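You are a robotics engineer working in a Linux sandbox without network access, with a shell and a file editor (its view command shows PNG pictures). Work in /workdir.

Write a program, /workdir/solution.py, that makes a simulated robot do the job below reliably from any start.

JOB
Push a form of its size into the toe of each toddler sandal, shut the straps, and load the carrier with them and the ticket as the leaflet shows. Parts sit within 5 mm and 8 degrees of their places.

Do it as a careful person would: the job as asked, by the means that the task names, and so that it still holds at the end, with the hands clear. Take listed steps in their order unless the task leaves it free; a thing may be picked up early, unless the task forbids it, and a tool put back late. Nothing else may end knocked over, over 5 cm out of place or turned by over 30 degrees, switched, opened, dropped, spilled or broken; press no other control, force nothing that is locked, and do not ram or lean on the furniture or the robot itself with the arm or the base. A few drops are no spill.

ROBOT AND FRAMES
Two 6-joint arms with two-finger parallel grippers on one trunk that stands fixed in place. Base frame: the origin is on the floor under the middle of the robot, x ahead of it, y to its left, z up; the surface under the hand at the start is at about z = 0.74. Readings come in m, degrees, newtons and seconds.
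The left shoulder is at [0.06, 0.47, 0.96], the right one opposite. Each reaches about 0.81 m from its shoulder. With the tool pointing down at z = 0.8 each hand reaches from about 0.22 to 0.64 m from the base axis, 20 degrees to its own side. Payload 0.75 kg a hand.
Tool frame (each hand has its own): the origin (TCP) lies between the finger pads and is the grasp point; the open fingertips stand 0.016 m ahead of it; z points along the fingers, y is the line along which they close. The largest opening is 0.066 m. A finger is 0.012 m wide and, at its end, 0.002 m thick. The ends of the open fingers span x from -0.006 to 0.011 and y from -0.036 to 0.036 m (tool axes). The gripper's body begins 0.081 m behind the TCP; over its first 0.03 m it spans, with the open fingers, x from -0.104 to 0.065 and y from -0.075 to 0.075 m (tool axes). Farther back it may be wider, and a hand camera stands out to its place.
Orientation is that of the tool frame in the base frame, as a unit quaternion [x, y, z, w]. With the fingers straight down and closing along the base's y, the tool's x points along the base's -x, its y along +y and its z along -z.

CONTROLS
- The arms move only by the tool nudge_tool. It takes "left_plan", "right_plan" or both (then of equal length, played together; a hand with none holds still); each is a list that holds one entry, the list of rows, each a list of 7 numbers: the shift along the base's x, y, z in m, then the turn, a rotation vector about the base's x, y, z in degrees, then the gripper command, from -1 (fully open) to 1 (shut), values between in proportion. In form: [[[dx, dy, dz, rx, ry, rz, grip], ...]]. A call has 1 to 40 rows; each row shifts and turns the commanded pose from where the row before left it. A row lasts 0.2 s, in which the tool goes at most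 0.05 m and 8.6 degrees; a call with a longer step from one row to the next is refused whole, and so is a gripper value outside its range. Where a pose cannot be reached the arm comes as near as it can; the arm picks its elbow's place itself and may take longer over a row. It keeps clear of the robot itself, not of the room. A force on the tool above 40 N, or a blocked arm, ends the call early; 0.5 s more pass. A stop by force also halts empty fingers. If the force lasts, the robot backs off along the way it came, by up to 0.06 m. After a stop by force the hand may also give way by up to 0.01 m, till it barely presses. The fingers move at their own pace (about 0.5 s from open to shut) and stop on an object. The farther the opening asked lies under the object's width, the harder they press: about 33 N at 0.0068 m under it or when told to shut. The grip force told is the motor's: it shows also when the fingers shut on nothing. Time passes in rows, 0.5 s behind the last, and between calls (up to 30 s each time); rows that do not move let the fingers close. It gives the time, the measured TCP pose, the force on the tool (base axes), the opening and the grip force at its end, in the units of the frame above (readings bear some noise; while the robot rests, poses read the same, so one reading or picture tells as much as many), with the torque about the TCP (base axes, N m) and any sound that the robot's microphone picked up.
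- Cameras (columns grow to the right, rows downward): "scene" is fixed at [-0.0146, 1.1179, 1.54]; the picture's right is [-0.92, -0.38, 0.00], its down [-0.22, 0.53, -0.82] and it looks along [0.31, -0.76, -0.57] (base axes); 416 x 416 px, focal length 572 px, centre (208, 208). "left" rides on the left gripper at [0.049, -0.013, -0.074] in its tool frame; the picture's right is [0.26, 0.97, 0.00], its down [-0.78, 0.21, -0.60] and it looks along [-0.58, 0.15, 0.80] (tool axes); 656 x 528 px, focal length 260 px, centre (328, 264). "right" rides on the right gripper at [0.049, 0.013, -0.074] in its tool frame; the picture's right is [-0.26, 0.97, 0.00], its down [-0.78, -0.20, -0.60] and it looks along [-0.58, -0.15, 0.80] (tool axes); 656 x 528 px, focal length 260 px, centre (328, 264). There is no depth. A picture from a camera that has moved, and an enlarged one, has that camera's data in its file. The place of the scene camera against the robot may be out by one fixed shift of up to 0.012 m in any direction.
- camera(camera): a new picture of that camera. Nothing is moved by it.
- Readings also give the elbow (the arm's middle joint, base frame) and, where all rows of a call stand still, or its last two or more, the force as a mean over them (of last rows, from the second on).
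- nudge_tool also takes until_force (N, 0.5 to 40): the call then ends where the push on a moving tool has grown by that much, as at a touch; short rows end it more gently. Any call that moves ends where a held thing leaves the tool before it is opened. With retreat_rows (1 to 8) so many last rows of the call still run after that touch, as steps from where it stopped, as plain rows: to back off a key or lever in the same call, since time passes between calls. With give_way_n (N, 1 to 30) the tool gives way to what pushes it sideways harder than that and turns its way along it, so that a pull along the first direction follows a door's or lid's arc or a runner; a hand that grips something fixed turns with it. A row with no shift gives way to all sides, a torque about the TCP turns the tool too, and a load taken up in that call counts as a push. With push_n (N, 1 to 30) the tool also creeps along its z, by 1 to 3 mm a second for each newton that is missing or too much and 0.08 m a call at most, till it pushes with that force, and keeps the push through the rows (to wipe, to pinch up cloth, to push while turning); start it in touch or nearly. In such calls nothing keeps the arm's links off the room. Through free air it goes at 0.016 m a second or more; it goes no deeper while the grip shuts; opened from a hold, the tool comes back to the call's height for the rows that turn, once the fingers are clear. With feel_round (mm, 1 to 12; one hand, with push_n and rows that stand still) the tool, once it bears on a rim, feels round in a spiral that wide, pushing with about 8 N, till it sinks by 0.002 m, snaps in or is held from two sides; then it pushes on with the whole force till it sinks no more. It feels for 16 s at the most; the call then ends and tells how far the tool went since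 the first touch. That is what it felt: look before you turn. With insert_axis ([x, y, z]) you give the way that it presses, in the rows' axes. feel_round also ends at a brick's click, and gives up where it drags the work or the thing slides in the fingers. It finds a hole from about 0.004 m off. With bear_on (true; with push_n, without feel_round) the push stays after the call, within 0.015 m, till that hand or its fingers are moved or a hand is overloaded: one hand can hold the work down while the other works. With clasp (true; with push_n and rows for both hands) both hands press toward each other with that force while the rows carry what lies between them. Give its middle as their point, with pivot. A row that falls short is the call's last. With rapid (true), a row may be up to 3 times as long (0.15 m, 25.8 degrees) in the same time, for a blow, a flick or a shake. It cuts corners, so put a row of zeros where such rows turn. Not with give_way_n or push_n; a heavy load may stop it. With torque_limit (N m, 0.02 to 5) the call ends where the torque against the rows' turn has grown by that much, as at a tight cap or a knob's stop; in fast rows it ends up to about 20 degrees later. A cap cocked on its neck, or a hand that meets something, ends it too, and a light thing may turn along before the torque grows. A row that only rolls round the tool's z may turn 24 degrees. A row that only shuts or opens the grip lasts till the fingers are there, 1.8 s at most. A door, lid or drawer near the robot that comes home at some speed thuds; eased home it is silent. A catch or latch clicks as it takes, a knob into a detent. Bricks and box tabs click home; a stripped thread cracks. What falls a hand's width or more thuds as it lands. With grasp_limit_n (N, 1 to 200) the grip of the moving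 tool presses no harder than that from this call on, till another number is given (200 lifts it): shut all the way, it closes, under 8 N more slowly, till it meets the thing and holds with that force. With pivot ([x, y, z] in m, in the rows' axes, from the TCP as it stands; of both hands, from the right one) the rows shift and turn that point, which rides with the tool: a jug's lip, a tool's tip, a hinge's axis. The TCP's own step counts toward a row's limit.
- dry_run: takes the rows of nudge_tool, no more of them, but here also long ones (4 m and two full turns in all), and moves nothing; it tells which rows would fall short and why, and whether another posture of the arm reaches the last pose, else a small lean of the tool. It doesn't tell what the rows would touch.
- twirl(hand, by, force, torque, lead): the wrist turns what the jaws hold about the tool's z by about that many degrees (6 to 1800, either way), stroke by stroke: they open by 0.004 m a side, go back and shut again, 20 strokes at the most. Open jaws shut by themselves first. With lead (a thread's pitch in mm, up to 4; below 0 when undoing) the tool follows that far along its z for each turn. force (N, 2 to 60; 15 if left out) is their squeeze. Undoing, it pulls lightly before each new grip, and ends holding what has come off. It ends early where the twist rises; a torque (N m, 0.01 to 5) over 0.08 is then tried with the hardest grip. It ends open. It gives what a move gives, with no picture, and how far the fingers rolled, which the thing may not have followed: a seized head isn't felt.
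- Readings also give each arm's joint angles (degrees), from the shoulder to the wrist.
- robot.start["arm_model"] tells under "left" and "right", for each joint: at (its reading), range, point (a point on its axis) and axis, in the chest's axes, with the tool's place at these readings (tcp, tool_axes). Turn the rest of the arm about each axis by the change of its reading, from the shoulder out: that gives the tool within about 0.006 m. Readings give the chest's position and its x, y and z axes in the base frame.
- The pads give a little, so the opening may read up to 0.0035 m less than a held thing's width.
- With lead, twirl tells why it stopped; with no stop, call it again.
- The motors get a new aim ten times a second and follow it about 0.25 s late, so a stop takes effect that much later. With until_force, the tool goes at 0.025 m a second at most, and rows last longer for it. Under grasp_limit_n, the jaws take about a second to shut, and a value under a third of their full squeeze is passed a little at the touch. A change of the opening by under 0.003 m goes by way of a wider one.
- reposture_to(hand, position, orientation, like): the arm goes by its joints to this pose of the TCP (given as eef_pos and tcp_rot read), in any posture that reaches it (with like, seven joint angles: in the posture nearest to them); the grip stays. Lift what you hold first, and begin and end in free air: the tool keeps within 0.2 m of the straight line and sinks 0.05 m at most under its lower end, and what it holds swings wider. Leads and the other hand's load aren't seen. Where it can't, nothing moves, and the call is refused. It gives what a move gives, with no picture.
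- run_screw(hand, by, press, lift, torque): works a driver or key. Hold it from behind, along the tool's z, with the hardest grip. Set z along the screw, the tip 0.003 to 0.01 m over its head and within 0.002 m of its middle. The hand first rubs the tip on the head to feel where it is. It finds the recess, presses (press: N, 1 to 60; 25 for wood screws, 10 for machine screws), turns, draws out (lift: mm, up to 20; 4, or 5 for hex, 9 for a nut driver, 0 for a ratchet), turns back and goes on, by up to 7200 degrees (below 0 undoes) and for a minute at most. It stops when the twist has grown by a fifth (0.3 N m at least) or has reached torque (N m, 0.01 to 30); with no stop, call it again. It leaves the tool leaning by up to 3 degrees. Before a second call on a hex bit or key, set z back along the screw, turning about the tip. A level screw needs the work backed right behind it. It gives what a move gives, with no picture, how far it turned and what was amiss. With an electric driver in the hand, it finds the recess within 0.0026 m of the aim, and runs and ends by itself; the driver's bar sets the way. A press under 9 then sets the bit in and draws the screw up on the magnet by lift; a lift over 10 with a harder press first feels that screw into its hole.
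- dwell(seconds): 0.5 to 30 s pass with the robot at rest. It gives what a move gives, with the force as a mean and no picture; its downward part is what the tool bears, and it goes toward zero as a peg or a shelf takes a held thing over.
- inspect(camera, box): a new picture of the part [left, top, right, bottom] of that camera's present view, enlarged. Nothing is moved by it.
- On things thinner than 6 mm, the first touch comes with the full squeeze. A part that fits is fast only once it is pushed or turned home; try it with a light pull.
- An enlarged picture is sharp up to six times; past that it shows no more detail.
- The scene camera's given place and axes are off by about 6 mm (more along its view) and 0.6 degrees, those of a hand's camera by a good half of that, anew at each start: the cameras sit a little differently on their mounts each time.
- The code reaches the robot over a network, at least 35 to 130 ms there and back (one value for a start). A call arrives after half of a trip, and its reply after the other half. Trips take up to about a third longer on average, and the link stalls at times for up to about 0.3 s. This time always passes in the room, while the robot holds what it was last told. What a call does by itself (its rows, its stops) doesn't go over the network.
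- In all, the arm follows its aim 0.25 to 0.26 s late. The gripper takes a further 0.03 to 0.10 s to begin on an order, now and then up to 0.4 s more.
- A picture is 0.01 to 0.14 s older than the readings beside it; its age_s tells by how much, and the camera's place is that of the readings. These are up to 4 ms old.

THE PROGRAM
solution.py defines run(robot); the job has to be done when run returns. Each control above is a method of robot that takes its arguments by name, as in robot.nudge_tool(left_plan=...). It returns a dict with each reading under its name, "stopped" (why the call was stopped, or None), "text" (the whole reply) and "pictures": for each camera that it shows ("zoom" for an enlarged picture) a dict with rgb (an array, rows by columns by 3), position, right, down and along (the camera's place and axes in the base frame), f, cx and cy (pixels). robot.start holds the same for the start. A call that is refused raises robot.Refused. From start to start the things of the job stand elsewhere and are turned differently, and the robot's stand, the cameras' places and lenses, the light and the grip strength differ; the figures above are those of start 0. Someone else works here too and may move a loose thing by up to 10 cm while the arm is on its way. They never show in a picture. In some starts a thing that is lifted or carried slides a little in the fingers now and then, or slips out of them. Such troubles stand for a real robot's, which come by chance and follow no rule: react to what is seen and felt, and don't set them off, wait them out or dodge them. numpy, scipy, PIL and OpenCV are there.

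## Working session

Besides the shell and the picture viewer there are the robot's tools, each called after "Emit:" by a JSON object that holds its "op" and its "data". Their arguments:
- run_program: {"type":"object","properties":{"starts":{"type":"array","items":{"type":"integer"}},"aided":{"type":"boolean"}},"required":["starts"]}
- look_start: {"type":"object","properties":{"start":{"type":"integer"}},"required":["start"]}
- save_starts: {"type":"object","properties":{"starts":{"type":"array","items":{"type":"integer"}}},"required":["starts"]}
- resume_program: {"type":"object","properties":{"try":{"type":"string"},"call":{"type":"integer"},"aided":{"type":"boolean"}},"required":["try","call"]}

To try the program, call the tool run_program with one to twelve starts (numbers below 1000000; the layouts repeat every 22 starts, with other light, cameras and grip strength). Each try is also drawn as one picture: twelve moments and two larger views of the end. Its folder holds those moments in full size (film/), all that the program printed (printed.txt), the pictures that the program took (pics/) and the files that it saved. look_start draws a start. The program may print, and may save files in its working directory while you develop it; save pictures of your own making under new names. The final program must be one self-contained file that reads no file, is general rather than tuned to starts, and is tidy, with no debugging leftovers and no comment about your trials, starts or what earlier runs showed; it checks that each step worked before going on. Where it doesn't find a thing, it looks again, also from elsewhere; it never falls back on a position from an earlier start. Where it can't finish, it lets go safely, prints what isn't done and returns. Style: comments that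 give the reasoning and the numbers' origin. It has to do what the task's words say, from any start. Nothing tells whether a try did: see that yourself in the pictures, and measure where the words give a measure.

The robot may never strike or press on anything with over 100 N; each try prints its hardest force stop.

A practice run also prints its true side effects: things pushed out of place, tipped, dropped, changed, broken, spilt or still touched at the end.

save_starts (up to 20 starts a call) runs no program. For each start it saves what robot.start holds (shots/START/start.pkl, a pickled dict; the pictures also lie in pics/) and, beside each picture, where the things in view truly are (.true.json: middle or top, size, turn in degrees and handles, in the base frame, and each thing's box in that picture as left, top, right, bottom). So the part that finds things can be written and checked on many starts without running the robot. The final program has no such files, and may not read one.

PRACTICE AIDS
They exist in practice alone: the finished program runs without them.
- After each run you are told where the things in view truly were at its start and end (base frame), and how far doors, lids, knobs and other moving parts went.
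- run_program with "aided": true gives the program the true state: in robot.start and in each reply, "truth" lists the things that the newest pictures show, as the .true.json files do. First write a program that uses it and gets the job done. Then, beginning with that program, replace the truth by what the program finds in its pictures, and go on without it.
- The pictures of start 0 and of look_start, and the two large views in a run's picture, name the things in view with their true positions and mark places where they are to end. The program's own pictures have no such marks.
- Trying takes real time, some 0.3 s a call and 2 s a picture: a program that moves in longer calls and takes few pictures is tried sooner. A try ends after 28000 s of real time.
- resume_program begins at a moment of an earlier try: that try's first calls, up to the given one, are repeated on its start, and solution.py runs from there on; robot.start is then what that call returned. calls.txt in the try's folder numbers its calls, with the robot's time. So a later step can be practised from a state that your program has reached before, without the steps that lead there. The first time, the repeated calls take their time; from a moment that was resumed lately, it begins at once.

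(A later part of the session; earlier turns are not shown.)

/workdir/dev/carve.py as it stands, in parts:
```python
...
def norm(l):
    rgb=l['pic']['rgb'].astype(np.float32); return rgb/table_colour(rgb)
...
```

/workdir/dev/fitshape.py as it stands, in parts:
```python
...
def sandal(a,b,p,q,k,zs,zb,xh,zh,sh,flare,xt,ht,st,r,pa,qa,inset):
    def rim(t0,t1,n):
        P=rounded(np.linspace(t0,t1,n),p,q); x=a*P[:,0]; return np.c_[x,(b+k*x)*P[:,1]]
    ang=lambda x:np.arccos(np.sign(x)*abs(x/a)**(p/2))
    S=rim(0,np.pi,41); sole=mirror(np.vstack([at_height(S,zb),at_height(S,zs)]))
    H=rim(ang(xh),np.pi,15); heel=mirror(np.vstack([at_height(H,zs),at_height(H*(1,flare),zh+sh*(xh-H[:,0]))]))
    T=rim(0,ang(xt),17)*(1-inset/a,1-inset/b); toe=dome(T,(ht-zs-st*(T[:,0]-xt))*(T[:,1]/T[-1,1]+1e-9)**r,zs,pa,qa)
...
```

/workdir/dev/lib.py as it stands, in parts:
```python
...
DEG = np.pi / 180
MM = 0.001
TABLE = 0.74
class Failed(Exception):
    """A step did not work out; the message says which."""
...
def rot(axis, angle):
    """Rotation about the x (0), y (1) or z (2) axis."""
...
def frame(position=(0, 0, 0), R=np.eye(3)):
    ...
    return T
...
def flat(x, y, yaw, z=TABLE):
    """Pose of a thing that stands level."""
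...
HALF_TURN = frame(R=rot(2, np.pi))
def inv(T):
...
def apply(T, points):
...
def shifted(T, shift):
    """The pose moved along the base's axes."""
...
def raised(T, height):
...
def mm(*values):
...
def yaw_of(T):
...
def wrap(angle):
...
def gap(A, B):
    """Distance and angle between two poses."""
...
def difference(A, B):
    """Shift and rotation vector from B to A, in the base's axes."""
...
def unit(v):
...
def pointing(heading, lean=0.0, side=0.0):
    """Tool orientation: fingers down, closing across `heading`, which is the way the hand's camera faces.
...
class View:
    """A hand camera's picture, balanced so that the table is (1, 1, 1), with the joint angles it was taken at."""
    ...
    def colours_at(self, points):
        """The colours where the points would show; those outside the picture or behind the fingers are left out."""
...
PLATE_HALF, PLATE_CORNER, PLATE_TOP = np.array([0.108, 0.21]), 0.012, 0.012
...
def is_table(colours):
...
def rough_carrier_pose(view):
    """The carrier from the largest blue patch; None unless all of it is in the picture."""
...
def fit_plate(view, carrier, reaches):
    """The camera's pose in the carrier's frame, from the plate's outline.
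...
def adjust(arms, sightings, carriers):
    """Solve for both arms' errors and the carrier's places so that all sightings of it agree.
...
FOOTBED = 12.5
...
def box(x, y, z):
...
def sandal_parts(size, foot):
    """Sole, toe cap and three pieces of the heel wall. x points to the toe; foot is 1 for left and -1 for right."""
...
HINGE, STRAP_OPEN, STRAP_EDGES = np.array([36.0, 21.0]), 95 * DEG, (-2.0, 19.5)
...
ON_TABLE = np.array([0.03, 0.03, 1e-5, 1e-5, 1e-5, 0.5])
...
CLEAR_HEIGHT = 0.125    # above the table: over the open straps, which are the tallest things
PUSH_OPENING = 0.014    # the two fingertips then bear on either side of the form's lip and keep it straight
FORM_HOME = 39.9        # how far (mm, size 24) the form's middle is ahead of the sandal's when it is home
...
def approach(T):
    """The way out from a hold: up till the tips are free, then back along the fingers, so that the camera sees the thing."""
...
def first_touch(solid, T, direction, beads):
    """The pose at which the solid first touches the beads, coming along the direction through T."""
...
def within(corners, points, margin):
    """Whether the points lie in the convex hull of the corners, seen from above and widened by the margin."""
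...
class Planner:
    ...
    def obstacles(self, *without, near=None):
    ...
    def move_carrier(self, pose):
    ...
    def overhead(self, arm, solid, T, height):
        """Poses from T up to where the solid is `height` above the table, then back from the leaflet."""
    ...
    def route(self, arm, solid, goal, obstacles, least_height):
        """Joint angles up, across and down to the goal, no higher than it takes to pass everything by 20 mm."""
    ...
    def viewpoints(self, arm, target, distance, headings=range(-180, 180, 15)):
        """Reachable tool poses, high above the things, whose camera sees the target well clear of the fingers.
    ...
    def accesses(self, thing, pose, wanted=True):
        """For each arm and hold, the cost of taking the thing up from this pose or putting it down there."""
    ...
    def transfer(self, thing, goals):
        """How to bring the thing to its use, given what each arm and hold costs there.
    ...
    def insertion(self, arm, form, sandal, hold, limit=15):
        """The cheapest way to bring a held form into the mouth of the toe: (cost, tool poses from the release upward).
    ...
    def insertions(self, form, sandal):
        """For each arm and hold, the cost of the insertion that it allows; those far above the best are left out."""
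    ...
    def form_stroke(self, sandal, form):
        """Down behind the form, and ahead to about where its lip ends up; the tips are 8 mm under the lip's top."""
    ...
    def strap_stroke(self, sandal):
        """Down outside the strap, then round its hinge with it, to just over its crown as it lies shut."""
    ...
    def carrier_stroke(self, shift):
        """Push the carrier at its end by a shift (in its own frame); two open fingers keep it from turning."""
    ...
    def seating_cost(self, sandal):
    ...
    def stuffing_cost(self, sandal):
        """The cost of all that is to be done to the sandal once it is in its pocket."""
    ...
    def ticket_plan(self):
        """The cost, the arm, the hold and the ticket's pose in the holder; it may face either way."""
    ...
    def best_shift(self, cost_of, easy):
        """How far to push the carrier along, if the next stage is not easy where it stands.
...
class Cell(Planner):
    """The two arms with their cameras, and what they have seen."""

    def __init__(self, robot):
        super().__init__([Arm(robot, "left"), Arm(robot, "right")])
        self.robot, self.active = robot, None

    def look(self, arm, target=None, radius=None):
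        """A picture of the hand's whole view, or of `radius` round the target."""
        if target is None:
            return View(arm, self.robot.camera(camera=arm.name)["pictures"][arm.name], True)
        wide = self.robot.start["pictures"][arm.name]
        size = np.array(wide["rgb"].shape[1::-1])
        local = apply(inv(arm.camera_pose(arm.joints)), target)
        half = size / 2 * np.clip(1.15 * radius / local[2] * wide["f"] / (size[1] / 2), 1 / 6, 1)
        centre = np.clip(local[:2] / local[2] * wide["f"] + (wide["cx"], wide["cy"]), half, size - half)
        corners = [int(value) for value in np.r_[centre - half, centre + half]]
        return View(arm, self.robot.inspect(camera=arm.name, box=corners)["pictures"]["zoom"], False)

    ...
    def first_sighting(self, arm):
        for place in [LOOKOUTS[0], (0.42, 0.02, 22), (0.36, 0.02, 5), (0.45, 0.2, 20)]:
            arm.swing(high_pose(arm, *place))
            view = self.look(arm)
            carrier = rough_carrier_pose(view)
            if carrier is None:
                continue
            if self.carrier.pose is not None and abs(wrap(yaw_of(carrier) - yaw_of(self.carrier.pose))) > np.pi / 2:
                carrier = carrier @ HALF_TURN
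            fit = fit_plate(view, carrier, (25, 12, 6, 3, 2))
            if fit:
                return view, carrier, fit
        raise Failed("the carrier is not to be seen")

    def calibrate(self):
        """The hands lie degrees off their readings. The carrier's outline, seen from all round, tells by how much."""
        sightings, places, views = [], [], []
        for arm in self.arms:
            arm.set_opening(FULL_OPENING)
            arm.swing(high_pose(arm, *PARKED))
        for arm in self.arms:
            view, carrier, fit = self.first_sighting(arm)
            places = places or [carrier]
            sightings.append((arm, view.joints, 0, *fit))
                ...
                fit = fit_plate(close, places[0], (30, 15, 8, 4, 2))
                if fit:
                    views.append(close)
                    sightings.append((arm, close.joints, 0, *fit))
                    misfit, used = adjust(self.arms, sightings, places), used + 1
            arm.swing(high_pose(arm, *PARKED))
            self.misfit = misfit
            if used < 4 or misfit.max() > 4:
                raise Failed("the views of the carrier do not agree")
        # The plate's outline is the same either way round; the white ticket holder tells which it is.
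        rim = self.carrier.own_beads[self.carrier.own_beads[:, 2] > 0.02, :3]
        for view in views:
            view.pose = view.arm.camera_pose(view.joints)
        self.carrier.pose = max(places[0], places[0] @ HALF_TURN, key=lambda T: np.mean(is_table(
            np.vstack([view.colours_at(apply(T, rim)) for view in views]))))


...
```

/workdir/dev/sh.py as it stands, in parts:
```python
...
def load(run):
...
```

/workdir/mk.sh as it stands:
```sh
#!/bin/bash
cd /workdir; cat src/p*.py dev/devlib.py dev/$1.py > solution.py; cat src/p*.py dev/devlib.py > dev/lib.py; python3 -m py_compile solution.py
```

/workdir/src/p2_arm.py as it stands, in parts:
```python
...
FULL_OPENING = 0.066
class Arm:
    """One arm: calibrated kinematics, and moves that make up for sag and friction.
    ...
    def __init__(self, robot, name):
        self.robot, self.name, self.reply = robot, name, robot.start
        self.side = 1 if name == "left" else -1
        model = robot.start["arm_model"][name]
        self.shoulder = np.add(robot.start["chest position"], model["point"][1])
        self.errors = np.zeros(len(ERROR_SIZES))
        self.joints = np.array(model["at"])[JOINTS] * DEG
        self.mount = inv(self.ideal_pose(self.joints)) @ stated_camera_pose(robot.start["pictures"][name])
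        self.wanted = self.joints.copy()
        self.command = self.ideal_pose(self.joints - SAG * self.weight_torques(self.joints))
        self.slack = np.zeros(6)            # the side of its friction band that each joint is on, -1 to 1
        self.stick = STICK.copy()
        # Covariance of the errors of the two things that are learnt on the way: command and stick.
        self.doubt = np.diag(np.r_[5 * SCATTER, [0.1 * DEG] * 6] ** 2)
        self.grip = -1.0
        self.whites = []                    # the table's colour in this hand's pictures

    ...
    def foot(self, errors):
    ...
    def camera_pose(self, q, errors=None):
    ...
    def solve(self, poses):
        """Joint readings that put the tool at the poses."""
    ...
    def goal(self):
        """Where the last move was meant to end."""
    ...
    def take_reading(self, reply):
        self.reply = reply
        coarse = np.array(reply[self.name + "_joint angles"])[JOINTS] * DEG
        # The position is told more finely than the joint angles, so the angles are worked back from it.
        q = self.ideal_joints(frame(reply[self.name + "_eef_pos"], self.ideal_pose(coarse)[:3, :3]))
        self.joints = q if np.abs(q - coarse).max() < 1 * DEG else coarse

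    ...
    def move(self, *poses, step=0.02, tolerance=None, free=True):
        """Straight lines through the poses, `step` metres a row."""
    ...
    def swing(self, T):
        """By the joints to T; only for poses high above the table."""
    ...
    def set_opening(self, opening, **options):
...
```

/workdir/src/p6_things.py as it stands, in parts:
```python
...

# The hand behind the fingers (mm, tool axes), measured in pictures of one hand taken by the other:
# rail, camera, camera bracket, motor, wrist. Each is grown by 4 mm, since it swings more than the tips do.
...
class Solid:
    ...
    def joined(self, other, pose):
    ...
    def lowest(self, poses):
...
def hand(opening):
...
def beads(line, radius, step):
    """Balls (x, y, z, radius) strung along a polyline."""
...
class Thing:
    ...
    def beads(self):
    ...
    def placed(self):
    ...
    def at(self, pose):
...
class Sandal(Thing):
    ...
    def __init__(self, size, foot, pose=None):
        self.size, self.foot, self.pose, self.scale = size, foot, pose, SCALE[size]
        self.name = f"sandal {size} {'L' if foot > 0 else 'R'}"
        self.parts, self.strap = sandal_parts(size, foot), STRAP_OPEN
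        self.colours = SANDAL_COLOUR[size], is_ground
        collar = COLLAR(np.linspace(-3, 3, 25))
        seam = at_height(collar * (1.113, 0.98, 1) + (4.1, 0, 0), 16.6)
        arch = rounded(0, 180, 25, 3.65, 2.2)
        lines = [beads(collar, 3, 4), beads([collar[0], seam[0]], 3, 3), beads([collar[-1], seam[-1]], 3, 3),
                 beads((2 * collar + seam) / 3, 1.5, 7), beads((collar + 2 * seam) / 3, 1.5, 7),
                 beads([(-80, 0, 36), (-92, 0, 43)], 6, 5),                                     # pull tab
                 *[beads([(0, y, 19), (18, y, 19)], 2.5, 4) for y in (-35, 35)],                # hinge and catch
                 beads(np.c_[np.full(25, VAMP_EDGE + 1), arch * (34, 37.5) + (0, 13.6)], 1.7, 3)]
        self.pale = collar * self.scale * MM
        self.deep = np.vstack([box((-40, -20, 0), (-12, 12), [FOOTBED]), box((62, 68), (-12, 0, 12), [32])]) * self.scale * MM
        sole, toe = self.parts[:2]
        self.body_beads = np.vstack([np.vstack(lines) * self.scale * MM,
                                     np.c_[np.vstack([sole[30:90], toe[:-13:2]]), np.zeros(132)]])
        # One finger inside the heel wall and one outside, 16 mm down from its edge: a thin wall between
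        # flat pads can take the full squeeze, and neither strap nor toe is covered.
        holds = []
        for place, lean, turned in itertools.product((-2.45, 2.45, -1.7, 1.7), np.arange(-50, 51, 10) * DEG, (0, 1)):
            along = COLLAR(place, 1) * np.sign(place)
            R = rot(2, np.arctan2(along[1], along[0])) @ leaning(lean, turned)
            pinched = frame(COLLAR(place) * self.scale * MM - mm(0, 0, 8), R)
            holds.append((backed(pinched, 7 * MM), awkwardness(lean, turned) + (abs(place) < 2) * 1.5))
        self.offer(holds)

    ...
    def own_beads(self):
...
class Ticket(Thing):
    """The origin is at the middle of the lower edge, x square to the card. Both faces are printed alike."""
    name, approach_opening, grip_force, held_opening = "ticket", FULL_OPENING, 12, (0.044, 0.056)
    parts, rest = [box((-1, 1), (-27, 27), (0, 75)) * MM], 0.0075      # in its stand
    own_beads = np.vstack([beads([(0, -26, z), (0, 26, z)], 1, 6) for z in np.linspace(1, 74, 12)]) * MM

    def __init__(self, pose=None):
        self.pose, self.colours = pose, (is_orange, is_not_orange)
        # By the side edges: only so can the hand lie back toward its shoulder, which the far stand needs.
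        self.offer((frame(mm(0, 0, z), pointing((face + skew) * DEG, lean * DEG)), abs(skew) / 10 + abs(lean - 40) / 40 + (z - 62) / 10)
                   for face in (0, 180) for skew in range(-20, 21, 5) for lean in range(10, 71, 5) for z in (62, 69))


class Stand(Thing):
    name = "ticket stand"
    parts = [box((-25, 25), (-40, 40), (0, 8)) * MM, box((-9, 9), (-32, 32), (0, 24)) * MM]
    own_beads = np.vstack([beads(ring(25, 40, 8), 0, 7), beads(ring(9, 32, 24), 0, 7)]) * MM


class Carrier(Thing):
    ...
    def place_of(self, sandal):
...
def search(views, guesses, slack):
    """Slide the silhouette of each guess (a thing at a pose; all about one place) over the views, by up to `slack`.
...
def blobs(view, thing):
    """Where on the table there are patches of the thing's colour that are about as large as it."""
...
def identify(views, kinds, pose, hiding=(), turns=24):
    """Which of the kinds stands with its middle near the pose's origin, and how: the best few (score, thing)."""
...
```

```bash
cd /workdir; python3 - <<'EOF'
p='src/p6_things.py'; s=open(p).read()
s=s.replace("for skew in range(-20, 21, 5)","for skew in range(-30, 31, 5)").replace("12, (0.044, 0.056)","12, (0.038, 0.056)")
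s=s.replace('''    parts = [box((-25, 25), (-40, 40), (0, 8)) * MM''','''    colours = is_plate, is_table
    parts = [box((-25, 25), (-40, 40), (0, 8)) * MM''')
s=s.replace('''        self.parts, self.strap = sandal_parts(size, foot), STRAP_OPEN
''','''        self.parts, self.strap, self.form = sandal_parts(size, foot), STRAP_OPEN, None
''')
open(p,'w').write(s)
EOF
cat > src/p8_cell.py <<'EOF'


# ---------------------------------------------------------------- looking and getting about

# Heading, lean and side tilt (degrees, for the left hand) of the calibration views: spread so that every joint differs.
CALIBRATION_VIEWS = [(0, 10, -20), (-90, 10, 10), (170, -30, 0), (90, -10, -25), (-30, -15, 0)]
# Places (x, y, lean) for the left hand. The fingers hide much of the lower half of the picture, so it
# takes three lookouts to see one half of the table; the other three are for a second look.
LOOKOUTS = [(0.42, 0.09, 14), (0.32, 0.24, 2), (0.42, 0.38, 14)]
OTHER_LOOKOUTS = [(0.47, 0.22, 25), (0.36, 0.5, 8), (0.28, 0.06, 0)]
PARKED = (0.28, 0.46, 0)
FOUND = 0.85        # a score of identify(); things score above 1, and patches of like colour mostly under 0.75


def high_pose(arm, x, y, lean):
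    return frame((x, y * arm.side, TABLE + 0.35), pointing(0, lean * DEG))


class Cell(Planner):
    """The two arms with their cameras, and what they have seen."""

    def __init__(self, robot):
        super().__init__([Arm(robot, "left"), Arm(robot, "right")])
        self.robot, self.active = robot, None
        self.held, self.hold = None, None       # what the active hand holds, and the tool's pose in that thing's frame

    def look(self, arm, target=None, radius=None):
        """A picture of the hand's whole view, or of `radius` round the target."""
        if target is None:
            return View(arm, self.robot.camera(camera=arm.name)["pictures"][arm.name], True)
        wide = self.robot.start["pictures"][arm.name]
        size = np.array(wide["rgb"].shape[1::-1])
        local = apply(inv(arm.camera_pose(arm.joints)), target)
        half = size / 2 * np.clip(1.15 * radius / local[2] * wide["f"] / (size[1] / 2), 1 / 6, 1)
        centre = np.clip(local[:2] / local[2] * wide["f"] + (wide["cx"], wide["cy"]), half, size - half)
        corners = [int(value) for value in np.r_[centre - half, centre + half]]
        return View(arm, self.robot.inspect(camera=arm.name, box=corners)["pictures"]["zoom"], False)

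    def travel(self, arm, goal):
        """Bring the hand to the goal. One arm works at a time; the other waits at its own side."""
        if self.active not in (None, arm):
            self.park()
        self.active = arm
        solid, height = hand(arm.opening), CLEAR_HEIGHT
        if self.held:       # carried low, it falls least far if it slips
            solid, height = solid.joined(self.held.solid, inv(self.hold)), 0.035
        arm.follow(self.route(arm, solid, goal, self.obstacles(self.held), height))

    def park(self):
        if self.active:
            self.travel(self.active, high_pose(self.active, *PARKED))
            self.active = None

    def open_up(self, arm):
        """Lift the empty hand clear of everything and open it fully, which frees the camera's view."""
        if arm is self.active and hand(FULL_OPENING).lowest(arm.goal) < TABLE + CLEAR_HEIGHT:
            arm.move(*self.overhead(arm, hand(FULL_OPENING), arm.goal, CLEAR_HEIGHT))
        if arm.grip > -1:
            arm.set_opening(FULL_OPENING, grasp_limit_n=200)

    def look_round(self, arm, target, directions, radius=None):
        """Pictures of the target, taken as nearly along the directions as the arm can."""
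        self.open_up(arm)
        poses, sights = (np.concatenate(found) for found in zip(*(self.viewpoints(arm, target, far) for far in (0.24, 0.29, 0.36))))
        if not len(poses):
            raise Failed(f"the {arm.name} hand finds no place to look from")
        costs, views = 4 * np.linalg.norm(poses[:, :3, 3] - target, axis=1), []
        for direction in directions:
            way = np.abs(arm.solve(poses) - arm.wanted).max(axis=1)
            best = np.argmin(costs + np.arccos(np.clip(sights @ unit(direction), -1, 1)) + 0.15 * way)
            self.travel(arm, poses[best])
            views.append(self.look(arm, *((target, radius) if radius else ())))
            costs += np.maximum(30 * DEG - np.arccos(np.clip(sights @ sights[best], -1, 1)), 0) * 2       # the next from elsewhere
        return views

    def in_front(self, thing):
        """The parts of the things that may hide this one."""
        return [part for other in self.things if other not in (thing, self.carrier) and gap(other.pose, thing.pose)[0] < thing.radius + 0.15
                for part in other.placed]

    # -- calibration

    def first_sighting(self, arm):
        for place in [LOOKOUTS[0], (0.42, 0.02, 22), (0.36, 0.02, 5), (0.45, 0.2, 20)]:
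            arm.swing(high_pose(arm, *place))
            view = self.look(arm)
            carrier = rough_carrier_pose(view)
            if carrier is None:
                continue
            if self.carrier.pose is not None and abs(wrap(yaw_of(carrier) - yaw_of(self.carrier.pose))) > np.pi / 2:
                carrier = carrier @ HALF_TURN
            fit = fit_plate(view, carrier, (25, 12, 6, 3, 2))
            if fit:
                return view, carrier, fit
        raise Failed("the carrier is not to be seen")

    def calibrate(self):
        """The hands lie degrees off their readings. The carrier's outline, seen from all round, tells by how much."""
        sightings, places, views = [], [], []
        for arm in self.arms:
            arm.errors[:] = 0
            arm.set_opening(FULL_OPENING)
            arm.swing(high_pose(arm, *PARKED))
        for arm in self.arms:
            view, carrier, fit = self.first_sighting(arm)
            places = places or [carrier]
            sightings.append((arm, view.joints, 0, *fit))
            misfit, used = adjust(self.arms, sightings, places), 0
            for heading, lean, side in CALIBRATION_VIEWS:
                self.carrier.pose = places[0]
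                self.leaflet_foot = self.carrier.beads[:, 0].max() + 0.015
                wish = frame(R=pointing(heading * arm.side * DEG, lean * DEG, side * arm.side * DEG))
                options = [(gap(T, wish)[1] + 2 * aside, T) for aside in (0, 0.06, 0.12) for T in self.viewpoints(
                    arm, places[0][:3, 3] + (0, aside * arm.side, 0), 0.3, (heading + np.arange(-40, 41, 20)) * arm.side)[0]]
                if not options:
                    continue
                arm.swing(min(options, key=lambda option: option[0])[1])
                close = self.look(arm)
                fit = fit_plate(close, places[0], (30, 15, 8, 4, 2))
                if fit:
                    views.append(close)
                    sightings.append((arm, close.joints, 0, *fit))
                    misfit, used = adjust(self.arms, sightings, places), used + 1
            arm.swing(high_pose(arm, *PARKED))
            if used < 4 or misfit.max() > 4:
                raise Failed("the views of the carrier do not agree")
        # The plate's outline is the same either way round; the white ticket holder tells which it is.
        rim = self.carrier.own_beads[self.carrier.own_beads[:, 2] > 0.02, :3]
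        for view in views:
            view.pose = view.arm.camera_pose(view.joints)
        self.carrier.pose = max(places[0], places[0] @ HALF_TURN, key=lambda T: np.mean(is_table(
            np.vstack([view.colours_at(apply(T, rim)) for view in views]))))

    # -- finding things

    def track_carrier(self, views):
        """Follow the carrier, and its load with it, to where the views show it."""
        carrier = self.carrier
        for slack in 0, 0.12:
            if slack:
                guesses = [carrier.at(carrier.pose @ frame(R=rot(2, turn * DEG))) for turn in range(-40, 41, 4)]
                self.move_carrier(search(views, guesses, slack)[0][1].pose)
            pose, share, length = fit_outline(views, carrier.parts, carrier.pose, carrier.colours, (14, 8, 4, 2),
                                              hiding=self.in_front(carrier))
            if share > 0.6 and length > 0.25:
                return self.move_carrier(pose)
        raise Failed("the carrier is not where it was")

    def support(self, place):
        """The height of what a thing stands on at this place (x, y)."""
        return TABLE + 0.01 * bool(np.all(np.abs(apply(inv(self.carrier.pose), (*place, TABLE))[:2]) < PLATE_HALF))

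    def find(self, wanted, views):
        """Give each of the wanted things, which are alike in colour, its place; None where there is none for it."""
        kinds, places, spots = list({thing.name: thing for thing in wanted}.values()), [], []
        loaded = [apply(thing.pose, thing.parts[0]) for thing in self.load if isinstance(thing, Sandal)]
        for view in views:
            for place in blobs(view, kinds[0]):
                if all(np.linalg.norm(place - other) > 0.03 for other in places) and not any(within(sole, place, 0) for sole in loaded):
                    places.append(place)
        found = [identify(views, kinds, flat(*place, 0, self.support(place) + kinds[0].rest)) for place in places]
        for options in sorted(filter(None, found), key=lambda options: -options[0][0]):
            if all(gap(options[0][1].pose, other[0][1].pose)[0] > 0.04 for other in spots):
                spots.append(options)
        best = [[max((option for option in options if option[1].name == thing.name), key=lambda option: option[0], default=(0, thing))
                 for options in spots] for thing in wanted]
        # The spare forms lie beyond the leaflet's foot.
        scores = np.array([[score and score - 5 * max(seen.pose[0, 3] - self.leaflet_foot - 0.08 * (seen.name == "ticket"), 0)
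                            for score, seen in row] for row in best])
        for thing in wanted:
            thing.pose = None
        for row, column in zip(*linear_sum_assignment(scores, maximize=True)):
            if scores[row, column] > FOUND:
                wanted[row].pose = best[row][column][1].pose

    def survey(self):
        """Look over the whole table and find all that is not on the carrier yet."""
        groups = [[thing for thing in group if thing not in self.load]
                  for group in (self.sandals[:2], self.sandals[2:], self.forms, [self.ticket])]
        views = []
        for lookouts in LOOKOUTS, OTHER_LOOKOUTS:
            for arm in sorted(self.arms, key=lambda arm: arm is not self.active):
                self.open_up(arm)
                for place in lookouts:
                    self.travel(arm, high_pose(arm, *place))
                    views.append(self.look(arm))
            self.track_carrier(views)
            for group in filter(None, groups):
                self.find(group, views)
            groups = [group for group in groups if any(thing.pose is None for thing in group)]
            if not groups:
                break
        if self.ticket.pose is not None and self.ticket not in self.load:
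            self.stand.pose = raised(self.ticket.pose, -Ticket.rest)
        if self.floor is None:
            self.floor = np.vstack([thing.beads for thing in self.things if thing not in (self.stand, self.ticket)])
EOF
cat > src/p9_job.py <<'EOF'


# ---------------------------------------------------------------- the job

IN_HAND = np.r_[4 * MM, 1 * MM, 4 * MM, 0.05, 0.15, 0.05]       # how a thing may shift between the pads (tool axes)
IN_POCKET = np.r_[0.01, 0.01, 2 * MM, 0.04, 0.02, 0.1]          # how a sandal may lie, perhaps on the pocket's rim


def from_behind(pose, turn, slope):
    """The direction of a look from behind a thing, turned and sloping down by these angles (degrees)."""
    return pose[:3, :3] @ rot(2, turn * DEG) @ rot(1, slope * DEG)[:, 0]


class Job(Cell):
    """The steps of the leaflet. Each raises Failed if it finds that it has not worked."""

    def __init__(self, robot):
        super().__init__(robot)
        self.source = None      # where the held thing was taken from

    # -- taking and putting down

    def sight(self, thing, views, freedom=ON_TABLE, about=None, least_share=0.45):
        """Refine a thing's pose from close views."""
        pose, share, length = fit_outline(views, thing.parts, thing.pose, thing.colours, (9, 6, 4, 2), freedom, about,
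                                          self.in_front(thing))
        if share < least_share or length < 0.05:
            raise Failed(f"the {thing.name} is not where it was")
        thing.pose = pose

    def check_grip(self, arm):
        low, high = self.held.held_opening
        if not low < arm.opening < high:
            raise Failed(f"the {self.held.name} is not between the fingers")

    def pick(self, arm, thing, hold):
        self.open_up(arm)
        self.travel(arm, approach(thing.pose @ hold)[-1])
        self.sight(thing, [self.look(arm)])
        way = approach(thing.pose @ hold)
        arm.set_opening(thing.approach_opening, grasp_limit_n=thing.grip_force)
        try:
            arm.move(way[2], way[1], step=0.012, tolerance=0.001)
            arm.move(way[0], step=0.005, tolerance=0.0008)
            arm.set_opening(0)
            self.held, self.hold, self.source = thing, inv(thing.pose) @ arm.pose, thing.pose
            self.check_grip(arm)
            arm.move(way[1], raised(way[0], 0.03), step=0.007)
            self.check_grip(arm)
        except Failed:
            self.let_go(arm, thing.approach_opening, way[1:])
            raise

    def let_go(self, arm, opening, way):
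        self.held = None
        arm.set_opening(opening, grasp_limit_n=200)
        arm.move(*way, step=0.008)

    def put_down(self, arm, pose):
        thing, way = self.held, approach(pose @ self.hold)
        self.travel(arm, raised(way[0], 0.03))
        self.check_grip(arm)
        arm.move(way[1], step=0.008, tolerance=0.0008)
        arm.move(raised(way[0], -0.0015), step=0.004, free=False)
        thing.pose = pose
        self.let_go(arm, thing.approach_opening, way[1:])

    def fetch(self, thing, goals):
        """Take up the thing by a hold that suits its use, by way of a stop if need be. Returns the arm."""
        for _ in range(3):
            cost, arm, hold, stop = self.transfer(thing, goals)
            if cost == np.inf:
                break
            self.pick(arm, thing, hold)
            if stop is None:
                return arm
            self.put_down(arm, stop)
        raise Failed(f"no hand can bring the {thing.name} to its place")

    def sight_held(self, arm):
        """See how the held thing lies between the fingers. Returns the view."""
        self.check_grip(arm)
        view = self.look(arm)
        self.held.pose = view.tool @ inv(self.hold)
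        pose, share, _ = fit_outline([view], self.held.parts, self.held.pose, self.held.colours, (9, 6, 4, 2), IN_HAND, view.tool)
        if share < 0.4:
            raise Failed(f"the {self.held.name} has turned in the fingers")
        self.held.pose, self.hold = pose, inv(pose) @ view.tool
        return view

    # -- the carrier

    def nearest_arm(self, pose):
        return min(self.arms, key=lambda arm: np.linalg.norm(arm.shoulder - pose[:3, 3]) - 0.12 * (arm is self.active))

    def check_carrier(self, arm):
        self.track_carrier(self.look_round(arm, self.carrier.pose[:3, 3], [(0.3, 0, -1)]))

    def push_carrier(self, shift):
        if shift is None:
            return
        _, arm, way = self.carrier_stroke(shift)
        if arm is None:
            raise Failed("no hand can push the carrier")
        self.open_up(arm)
        self.travel(arm, way[0])
        arm.move(*way[1:-1], step=0.012, tolerance=0.0015)
        along, push = unit(way[-1][:3, 3] - way[-2][:3, 3]), self.carrier.pose[:3, :3] @ shift
        touch = first_touch(hand(FULL_OPENING), way[-1], along, self.carrier.beads)
        end = shifted(touch, push + 0.005 * unit(push))        # the soft arm trails by this much under the push
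        try:
            arm.move(touch, end, step=0.005, free=False)
        finally:
            self.move_carrier(shifted(self.carrier.pose, push))
            arm.move(shifted(arm.pose, -0.012 * along), step=0.008)
        self.check_carrier(arm)

    # -- sandals

    def examine(self, sandal):
        """Look at a sandal on the carrier from two sides, and find whether it sits in its pocket. Returns the views."""
        views = self.look_round(self.nearest_arm(sandal.pose), apply(sandal.pose, sandal.middle),
                                [from_behind(sandal.pose, turn, 58) for turn in (-50, 50)])
        self.track_carrier(views)
        self.sight(sandal, views, IN_POCKET)
        return views

    def is_seated(self, sandal):
        """A pocket has 3 mm of play and is 5 mm deep, so a sandal that is level and low and near enough is in it."""
        off = inv(self.carrier.place_of(sandal)) @ sandal.pose
        ends = box((-70, 70), (-25, 25), [0]) * sandal.scale * MM
        errors = apply(off, ends) - ends
        return np.abs(errors[:, :2]).max() < 4.5 * MM and errors[:, 2].max() < 3 * MM

    def seat(self, sandal):
        if sandal.pose is None:
            raise Failed(f"the {sandal.name} is not to be seen")
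        if self.seating_cost(sandal) > 3:
            self.push_carrier(self.best_shift(lambda: self.seating_cost(sandal) + min(self.stuffing_cost(sandal), 15), 6))
        for _ in range(4):
            arm = self.fetch(sandal, self.accesses(sandal, self.carrier.place_of(sandal)))
            self.put_down(arm, self.carrier.place_of(sandal))
            self.examine(sandal)
            if self.is_seated(sandal):
                sandal.pose = flat(*sandal.pose[:2, 3], yaw_of(sandal.pose), self.carrier.place_of(sandal)[2, 3])
                self.load.append(sandal)
                return
        raise Failed(f"the {sandal.name} does not go into its pocket")

    # -- forms

    def insert_form(self, sandal):
        self.push_carrier(self.best_shift(lambda: self.stuffing_cost(sandal), 6.5))
        forms = [form for form in self.forms if form.size == sandal.size and form not in self.load and form.pose is not None]
        if not forms:
            raise Failed(f"no form {sandal.size} is to be seen")
        goals = self.insertions(forms[0], sandal)
        form = min(forms, key=lambda form: self.transfer(form, goals)[0])
        arm = self.fetch(form, goals)
        self.sight_held(arm)
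        for again in True, False:
            _, way = self.insertion(arm, form, sandal, self.hold, 30)
            if way is None:
                raise Failed(f"the {form.name} lies badly in the fingers")
            if again:
                self.travel(arm, raised(way[-1], 0.02))
                self.sight(sandal, [self.sight_held(arm)], np.r_[1.5 * MM, 1.5 * MM, 1e-5, 1e-5, 1e-5, 0.01])
        arm.move(way[-1], step=0.008, tolerance=0.0008)
        try:
            arm.move(*way[-2:5:-1], step=0.004, tolerance=0.0012)
            arm.move(*way[5::-1], step=0.004, free=False)
            self.check_grip(arm)
        except Failed:
            arm.move(*way[len(way) // 2:], step=0.006)
            raise
        self.let_go(arm, arm.opening + 0.007, way[1::2] + way[-1:])
        released = inv(sandal.pose) @ way[0] @ inv(self.hold)
        form.pose, sandal.form = sandal.pose @ frame((released[0, 3], 0, FOOTBED * sandal.scale * MM)), form
        self.load.append(form)

    def sight_form(self, sandal):
        """How far the form in the sandal is from home."""
        form = sandal.form
        views = self.look_round(self.nearest_arm(sandal.pose), apply(sandal.pose, sandal.middle),
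                                [from_behind(sandal.pose, turn, 65) for turn in (-50, 50)], 0.1)
        self.sight(sandal, views, np.r_[0.01, 0.01, 1e-5, 1e-5, 1e-5, 0.05])
        pose, share, _ = fit_outline(views, form.parts, form.pose, form.colours, (12, 8, 5, 3, 2), hiding=sandal.placed[1:])
        form.pose = pose
        return FORM_HOME * sandal.scale * MM - (inv(sandal.pose) @ pose)[0, 3]

    def push_form(self, sandal):
        form = sandal.form
        for extra in 0.0055, 0.008, 0.011:
            _, arm, way = self.form_stroke(sandal, form)
            if arm is None:
                raise Failed(f"no hand can push the {form.name}")
            home, ahead = sandal.pose @ frame(mm(FORM_HOME, 0, FOOTBED) * sandal.scale), sandal.pose[:3, 0]
            end = shifted(first_touch(hand(PUSH_OPENING), way[-1], ahead, form.at(home).beads), extra * ahead)
            self.open_up(arm)
            arm.set_opening(PUSH_OPENING)
            self.travel(arm, way[0])
            arm.move(*way[1:4], step=0.006, tolerance=0.0012)
            try:
                arm.move(end, step=0.004, free=False)
            finally:
                form.pose = home
                arm.move(shifted(end, -0.014 * ahead), raised(shifted(end, -0.016 * ahead), 0.03), step=0.008)
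            if self.sight_form(sandal) < 2.5 * MM:
                return
        raise Failed(f"the {form.name} does not go home in the {sandal.name}")

    # -- straps

    def shut_strap(self, sandal):
        _, arm, way = self.strap_stroke(sandal)
        if arm is None:
            raise Failed(f"no hand can reach the strap of the {sandal.name}")
        self.open_up(arm)
        arm.set_opening(0)
        self.travel(arm, way[0])
        arm.move(way[1], step=0.008, tolerance=0.0015)
        shut = sandal.at(sandal.pose)
        shut.strap = 0
        touch = first_touch(hand(0), way[-1], (0, 0, -1), shut.beads[len(sandal.body_beads):])
        clicks = arm.clicks
        try:
            arm.move(*way[2:], touch, step=0.006, free=False)
            for press in 0.002, 0.004, 0.006, 0.008:
                if arm.clicks == clicks:
                    arm.move(raised(touch, -press), step=0.002, free=False)
        finally:
            arm.move(raised(touch, 0.03), step=0.008)
        if arm.clicks == clicks:
            raise Failed(f"the strap of the {sandal.name} has not caught")
        sandal.strap = 0

    # -- the ticket

    def load_ticket(self):
        ticket = self.ticket
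        if ticket.pose is None:
            raise Failed("the ticket is not to be seen")
        arm = self.nearest_arm(ticket.pose)
        views = self.look_round(arm, apply(ticket.pose, ticket.middle), [from_behind(np.eye(4), turn, 50) for turn in (-30, 50)], 0.08)
        self.sight(self.stand, views)
        ticket.pose = raised(self.stand.pose, Ticket.rest)
        self.sight(ticket, views, np.r_[1 * MM, 1 * MM, 1 * MM, 0.02, 0.06, 0.03])
        self.push_carrier(self.best_shift(lambda: self.ticket_plan()[0], 4))
        cost, arm, hold, slot = self.ticket_plan()
        if cost == np.inf:
            raise Failed("no hand can bring the ticket to its holder")
        self.pick(arm, ticket, hold)
        self.sight_held(arm)
        over = Carrier.holder_top - slot[2, 3]
        self.travel(arm, raised(self.carrier.pose @ slot @ self.hold, over + 0.012))
        self.track_carrier([self.sight_held(arm)])
        T = self.carrier.pose @ slot @ self.hold
        arm.move(raised(T, over + 0.004), step=0.005, tolerance=0.0005)
        arm.move(raised(T, 0.001), step=0.003, free=False)
        self.let_go(arm, FULL_OPENING, approach(T)[-1:])
        ticket.pose = self.carrier.pose @ slot
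        self.load.append(ticket)

    # -- the whole

    def recover(self):
        """After a step has failed: put back what the hand holds, and look where everything is now."""
        arm = self.active
        if self.held:
            try:
                self.check_grip(arm)
                self.put_down(arm, self.source)
            except Failed:
                self.held = None
        self.survey()

    def persist(self, step, *things, tries=4):
        for _ in range(tries):
            try:
                return step(*things)
            except Failed as failure:
                print(f"{failure}; looking again")
                self.recover()
        raise Failed("giving up")

    def steps(self):
        return [(step, sandal) for sandal in self.sandals
                for step in (self.seat, self.insert_form, self.push_form, self.shut_strap)] + [(self.load_ticket,)]
EOF
python3 - <<'EOF'
p='/workdir/src/p2_arm.py'; s=open(p).read()
s=s.replace('''        self.whites = []  ''','''        self.clicks = 0                     # heard during this arm's moves
        self.whites = []  ''')
s=s.replace('''        self.reply = reply
        coarse''','''        self.reply = reply
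        self.clicks += any("heard" in line and "click" in line for line in reply["text"].splitlines())
        coarse''')
open(p,'w').write(s)
EOF
cat > dev/devlib.py <<'EOF'


import pickle,os,time,traceback,sys
np.set_printoptions(precision=4,suppress=True,linewidth=160)
LOG=[]; OUT=[]; ROBOT=[None]
def ps(T): return 'None' if T is None else '(%.1f %.1f %.1f | y%.1f p%.1f r%.1f)'%(*(T[:3,3]*1e3),*Rotation.from_matrix(T[:3,:3]).as_euler('ZYX',degrees=True))
def pos(x,y,z): return np.array([x,y,z])*MM
def note(*a):
    if ROBOT[0]: OUT.append('%4d/%3d '%(ROBOT[0].n,len(LOG)-1)+' '.join(map(str,a)))
def callers(k,n=2):
    f=sys._getframe(k); out=[]
    while f and len(out)<n:
        if f.f_code.co_name not in('traced','<listcomp>','look','look_round','vinit'): out.append(f.f_code.co_name)
        f=f.f_back
    return '<'.join(out)
_vinit=View.__init__
def vinit(self,arm,picture,wide):
    _vinit(self,arm,picture,wide)
    if getattr(arm.robot,'counting',0):
        pic=dict(picture); pic['rgb']=cv2.imencode('.png',picture['rgb'])[1]
        self.log=dict(tag=callers(2),n=arm.robot.n,arm=arm.name,pic=pic,joints=self.joints,opening=arm.opening,pose=self.pose,errors=arm.errors.copy(),mount=arm.mount,shoulder=arm.shoulder,truth=arm.robot.truth,wide=wide,white=np.median(arm.whites,axis=0)); LOG.append(self.log)
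View.__init__=vinit
_fit=fit_outline
def fit_outline(views,parts,pose,colours,reaches,freedom=ON_TABLE,about=None,hiding=()):
    r=_fit(views,parts,pose,colours,reaches,freedom,about,hiding); c=callers(2)
    if ROBOT[0] and not c.startswith('identify'):
        note('   fit',c,colours[0].__name__,'d',ps(inv(pose)@r[0]),'share %.2f len %.2f'%r[1:])
        for v in views: v.log.setdefault('ov',[]).extend(apply(r[0],p) for p in parts); v.log.setdefault('fits',[]).append((colours[0].__name__,pose,r))
    return r
def save(**kw):
    pickle.dump(dict(log=LOG,**kw),open('log.pkl','wb')); open('trace.txt','w').write('\n'.join(OUT)+'\n')
class Counting:
    counting=1
    def __init__(s,robot,n=0): s.__dict__.update(r=robot,n=n,start=robot.start,Refused=robot.Refused,truth=None); ROBOT[0]=s
    def __getattr__(s,k):
        if k.startswith('__'): raise AttributeError(k)
        f=getattr(s.r,k)
        def g(*a,**kw):
            s.n+=1; r=f(*a,**kw)
            if r.get('pictures'): s.truth=r.get('truth')
            for l in r['text'].split('\n'):
                if 'heard' in l: note('   SOUND',l[:80])
            if r.get('stopped'): note('   STOP',r['stopped'])
            return r
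        return g
def brief(x):
    if isinstance(x,(Thing,Arm)): return x.name
    if isinstance(x,np.ndarray): return ps(x) if x.shape==(4,4) else str((x*1e3).round()) if x.size<4 else '..'
    if isinstance(x,(float,np.floating)): return '%.4f'%x
    if isinstance(x,(list,tuple)): return '[%s]'%','.join(map(brief,x)) if len(x)<5 else '..'
    return str(x)[:20]
def trace(cls,name,result=False):
    f=getattr(cls,name)
    def traced(self,*a,**kw):
        if not result: note(name,*map(brief,a))
        r=f(self,*a,**kw)
        if result: note(' ',name,brief(a[0]) if a else '','->',brief(r))
        return r
    traced.__name__=name; setattr(cls,name,traced)
for _n in 'survey seat insert_form push_form shut_strap load_ticket pick put_down push_carrier recover'.split(): trace(Job,_n)
for _n in 'is_seated sight_form'.split(): trace(Job,_n,True)
_follow=Arm.follow
def follow(self,path,free=True,trim=0.0,**kw):
    _follow(self,path,free,trim,**kw); d=difference(self.pose,self.goal)
    if np.linalg.norm(d[:3])>.003 or not(free or np.any(trim)): note('   lag',callers(3,2),(d[:3]*1e3).round(1),(d[3:]/DEG).round(1),'op',self.opening)
Arm.follow=follow
_chk=Job.check_grip
def check_grip(self,arm): note('   grip',arm.opening); _chk(self,arm)
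Job.check_grip=check_grip
_seated=Job.is_seated
def is_seated(self,s): note('   off',ps(inv(self.carrier.place_of(s))@s.pose)); return _seated(self,s)
Job.is_seated=is_seated
class _P(pickle.Pickler):
    def persistent_id(s,o):
        if isinstance(o,Counting): return 'robot'
        if (isinstance(o,type) or callable(o)) and globals().get(getattr(o,'__name__',None)) is o and getattr(o,'__module__',0)==Arm.__module__: return 'c:'+o.__name__
def checkpoint(robot,state,tag=''):
    for a in state[0].arms: a.reply={k:v for k,v in a.reply.items() if k!='pictures'}
    with open(f'ck{robot.n}.pkl','wb') as f: _P(f).dump((robot.start,state))
    note('CHECKPOINT',robot.n,tag)
def restore(robot,run,n):
    class U(pickle.Unpickler):
        def persistent_load(s,k): return robot if k=='robot' else globals()[k[2:]]
    robot.n=n; robot.start,state=U(open(f'/workdir/runs/{run}/ck{n}.pkl','rb')).load(); return state
EOF
cat > dev/e12.py <<'EOF'
RESUME=None
def run(robot):
    robot=Counting(robot); t=time.process_time(); j=None
    try:
        if RESUME: j,k0=restore(robot,*RESUME)
        else:
            j,k0=Job(robot),0
            j.calibrate(); j.survey()
            for th in j.things: note(th.name,ps(th.pose))
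        for k,step in list(enumerate(j.steps()))[k0:]:
            checkpoint(robot,(j,k),step[0].__name__)
            j.persist(*step,tries=2)
        j.open_up(j.active); j.park()
    except Exception as e: print('FAILED',repr(e)); note(traceback.format_exc())
    finally: print('calls',robot.n,'pics',len(LOG),'cpu %.0f'%(time.process_time()-t)); save(errors=[a.errors for a in j.arms],carrier=j.carrier.pose)
EOF
./mk.sh e12; cd dev; OMP_NUM_THREADS=1 python3 pl1.py 12 | tail -1
```

```text
12 ticket inf shift [-19. -75.] -> 5.0; total [-19. -75.] back 0.3  19s
```

Emit:
{"op": "run_program", "data": {"starts": [8], "aided": true}}

```text
start 8: the program ran to its end; ended at 592 s after 159 calls; force stops 0; side effects: none; picture: runs/022_start8/film.png
truly, at the start (base frame, m): sandal carrier middle [0.529, 0.026, 0.754], turned -88.0 degrees; pink left toddler sandal middle [0.36, -0.358, 0.77], turned -102.0 degrees; large toe form middle [0.312, 0.182, 0.757], turned -159.0 degrees; pink right toddler sandal middle [0.604, 0.385, 0.77], turned 19.0 degrees; large toe form middle [0.344, -0.052, 0.757], turned 15.0 degrees; yellow left toddler sandal middle [0.529, -0.352, 0.767], turned 17.0 degrees; small toe form middle [0.311, 0.048, 0.756], turned 176.0 degrees; yellow right toddler sandal middle [0.408, 0.395, 0.767], turned -174.0 degrees; small toe form middle [0.359, -0.205, 0.756], turned 21.0 degrees; lot ticket middle [0.689, -0.251, 0.785], turned -125.0 degrees; pink left toddler sandal strap middle [0.362, -0.424, 0.797], turned to 95.1 degrees (shut 0.0, open 125.0); yellow left toddler sandal strap middle [0.58, -0.322, 0.791], turned to 95.0 degrees (shut 0.0, open 125.0); yellow right toddler sandal strap middle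 [0.465, 0.387, 0.79], turned to 95.1 degrees (shut 0.0, open 125.0)
truly, at the end (base frame, m): sandal carrier middle [0.529, 0.026, 0.754], turned -88.0 degrees; pink left toddler sandal middle [0.463, -0.024, 0.783], turned -120.0 degrees; large toe form middle [0.312, 0.182, 0.757], turned -159.0 degrees; pink right toddler sandal middle [0.604, 0.385, 0.77], turned 19.0 degrees; large toe form middle [0.344, -0.052, 0.757], turned 15.0 degrees; yellow left toddler sandal middle [0.529, -0.352, 0.767], turned 17.0 degrees; small toe form middle [0.311, 0.048, 0.756], turned 176.0 degrees; yellow right toddler sandal middle [0.408, 0.395, 0.767], turned -174.0 degrees; small toe form middle [0.359, -0.205, 0.756], turned 21.0 degrees; lot ticket middle [0.689, -0.251, 0.785], turned -125.0 degrees; pink left toddler sandal strap middle [0.444, -0.087, 0.81], turned to 95.4 degrees (shut 0.0, open 125.0); yellow left toddler sandal strap middle [0.58, -0.322, 0.791], turned to 95.0 degrees (shut 0.0, open 125.0)
truly, parts that move: pink left toddler sandal strap turns from 0 (shut) to 125 (open) degrees: 95.1 at the start, 95 to 95.6 on the way, 95.4 at the end; yellow left toddler sandal strap turns from 0 (shut) to 125 (open) degrees: 95 at the start, 95 to 95 on the way, 95 at the end; yellow right toddler sandal strap turns from 0 (shut) to 125 (open) degrees: 95.1 at the start, 95.1 to 95.1 on the way, 95.1 at the end; pink right toddler sandal strap turns from 0 (shut) to 125 (open) degrees: 95.1 at the start, 95.1 to 95.1 on the way, 95.1 at the end
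the sandal 24 L is not where it was; looking again
the sandal 24 L is not where it was; looking again
FAILED Failed('giving up')
calls 159 pics 51 cpu 46
```

```bash
cd /workdir; head -60 runs/022_start8/trace.txt; cd dev; python3 sh.py 022_start8 3 .75 12-20
```

```text
  36/ 11 survey
  51/ 17    fit track_carrier<survey is_plate d (0.0 0.0 -0.0 | y0.0 p0.0 r-0.0) share 0.89 len 3.51
  67/ 23    fit track_carrier<survey is_plate d (-0.0 -0.0 -0.0 | y0.0 p0.0 r0.0) share 0.87 len 6.24
  67/ 23 carrier (528.3 26.4 740.0 | y1.5 p0.0 r-0.0)
  67/ 23 sandal 24 L (365.5 -358.9 740.0 | y-12.2 p0.0 r0.0)
  67/ 23 sandal 24 R (600.3 392.1 740.0 | y109.0 p0.0 r0.0)
  67/ 23 sandal 21 L (526.9 -345.0 740.0 | y107.0 p-0.0 r-0.0)
  67/ 23 sandal 21 R (406.7 390.8 740.0 | y-84.8 p-0.0 r0.0)
  67/ 23 form 24 (343.1 -51.2 740.0 | y103.2 p-0.0 r0.0)
  67/ 23 form 24 (310.2 182.9 740.0 | y-70.2 p0.0 r-0.0)
  67/ 23 form 21 (309.6 50.1 740.0 | y-93.9 p0.0 r-0.0)
  67/ 23 form 21 (358.0 -203.0 740.0 | y111.5 p0.0 r0.0)
  67/ 23 CHECKPOINT 67 seat
  67/ 23 seat sandal 24 L
  67/ 23 pick right sandal 24 L (-49.7 -29.9 44.7 | y165.2 p0.0 r180.0)
  71/ 24    fit sight<pick is_pink d (-0.3 0.9 0.0 | y0.3 p-0.0 r-0.0) share 0.78 len 0.53
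  76/ 24    grip 0.0038
  77/ 24    grip 0.0038
  77/ 24 put_down right (465.8 -25.4 752.0 | y-30.0 p0.0 r0.0)
  79/ 24    grip 0.0038
  80/ 24    lag put_down<fetch [-0.9 -1.8 -2.7] [-0.3  0.1 -0. ] op 0.0038
  84/ 24    lag move<put_down [ 0.1 -1.9 -2.6] [-0.1  0.1  0. ] op 0.0038
  85/ 24    lag move<put_down [0.2 1.2 3.8] [-0.  -0.2 -0. ] op 0.0038
  87/ 24    lag put_down<fetch [ 0.  -1.2  1.9] [-0.3  0.1 -0.1] op 0.0038
  89/ 24 pick left sandal 24 L (-50.9 29.6 44.6 | y-165.2 p10.0 r180.0)
  94/ 25    fit sight<pick is_pink d (4.1 -0.4 0.0 | y1.3 p-0.0 r0.0) share 0.44 len 0.46
  94/ 25 recover
  94/ 25 survey
  96/ 25    lag survey<recover [-1.6  0.7  3.2] [ 0.  -0.1 -0.1] op 0.0657
 110/ 31    fit track_carrier<survey is_plate d (0.1 0.1 0.0 | y0.0 p0.0 r0.0) share 0.88 len 3.22
 126/ 37    fit track_carrier<survey is_plate d (-0.1 -0.0 0.0 | y0.0 p0.0 r0.0) share 0.87 len 5.93
 126/ 37 seat sandal 24 L
 126/ 37 pick left sandal 24 L (-50.9 29.6 44.6 | y-165.2 p10.0 r180.0)
 128/ 38    fit sight<pick is_pink d (-0.2 -0.6 0.0 | y3.2 p-0.0 r0.0) share 0.34 len 0.50
 128/ 38 recover
 128/ 38 survey
 130/ 38    lag survey<recover [0.5 0.4 3.6] [-0.1 -0.1  0.2] op 0.0657
 143/ 44    fit track_carrier<survey is_plate d (-0.1 -0.1 -0.0 | y-0.0 p0.0 r-0.0) share 0.87 len 3.22
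 159/ 50    fit track_carrier<survey is_plate d (0.0 0.0 -0.0 | y0.0 p0.0 r0.0) share 0.86 len 5.91
 159/ 50 Traceback (most recent call last):
  File "solution.py", line 2019, in run
    j.persist(*step,tries=2)
    ~~~~~~~~~^^^^^^^^^^^^^^^
  File "solution.py", line 1919, in persist
    raise Failed("giving up")
<run_path>.Failed: giving up

022_start8 9 of 51
```

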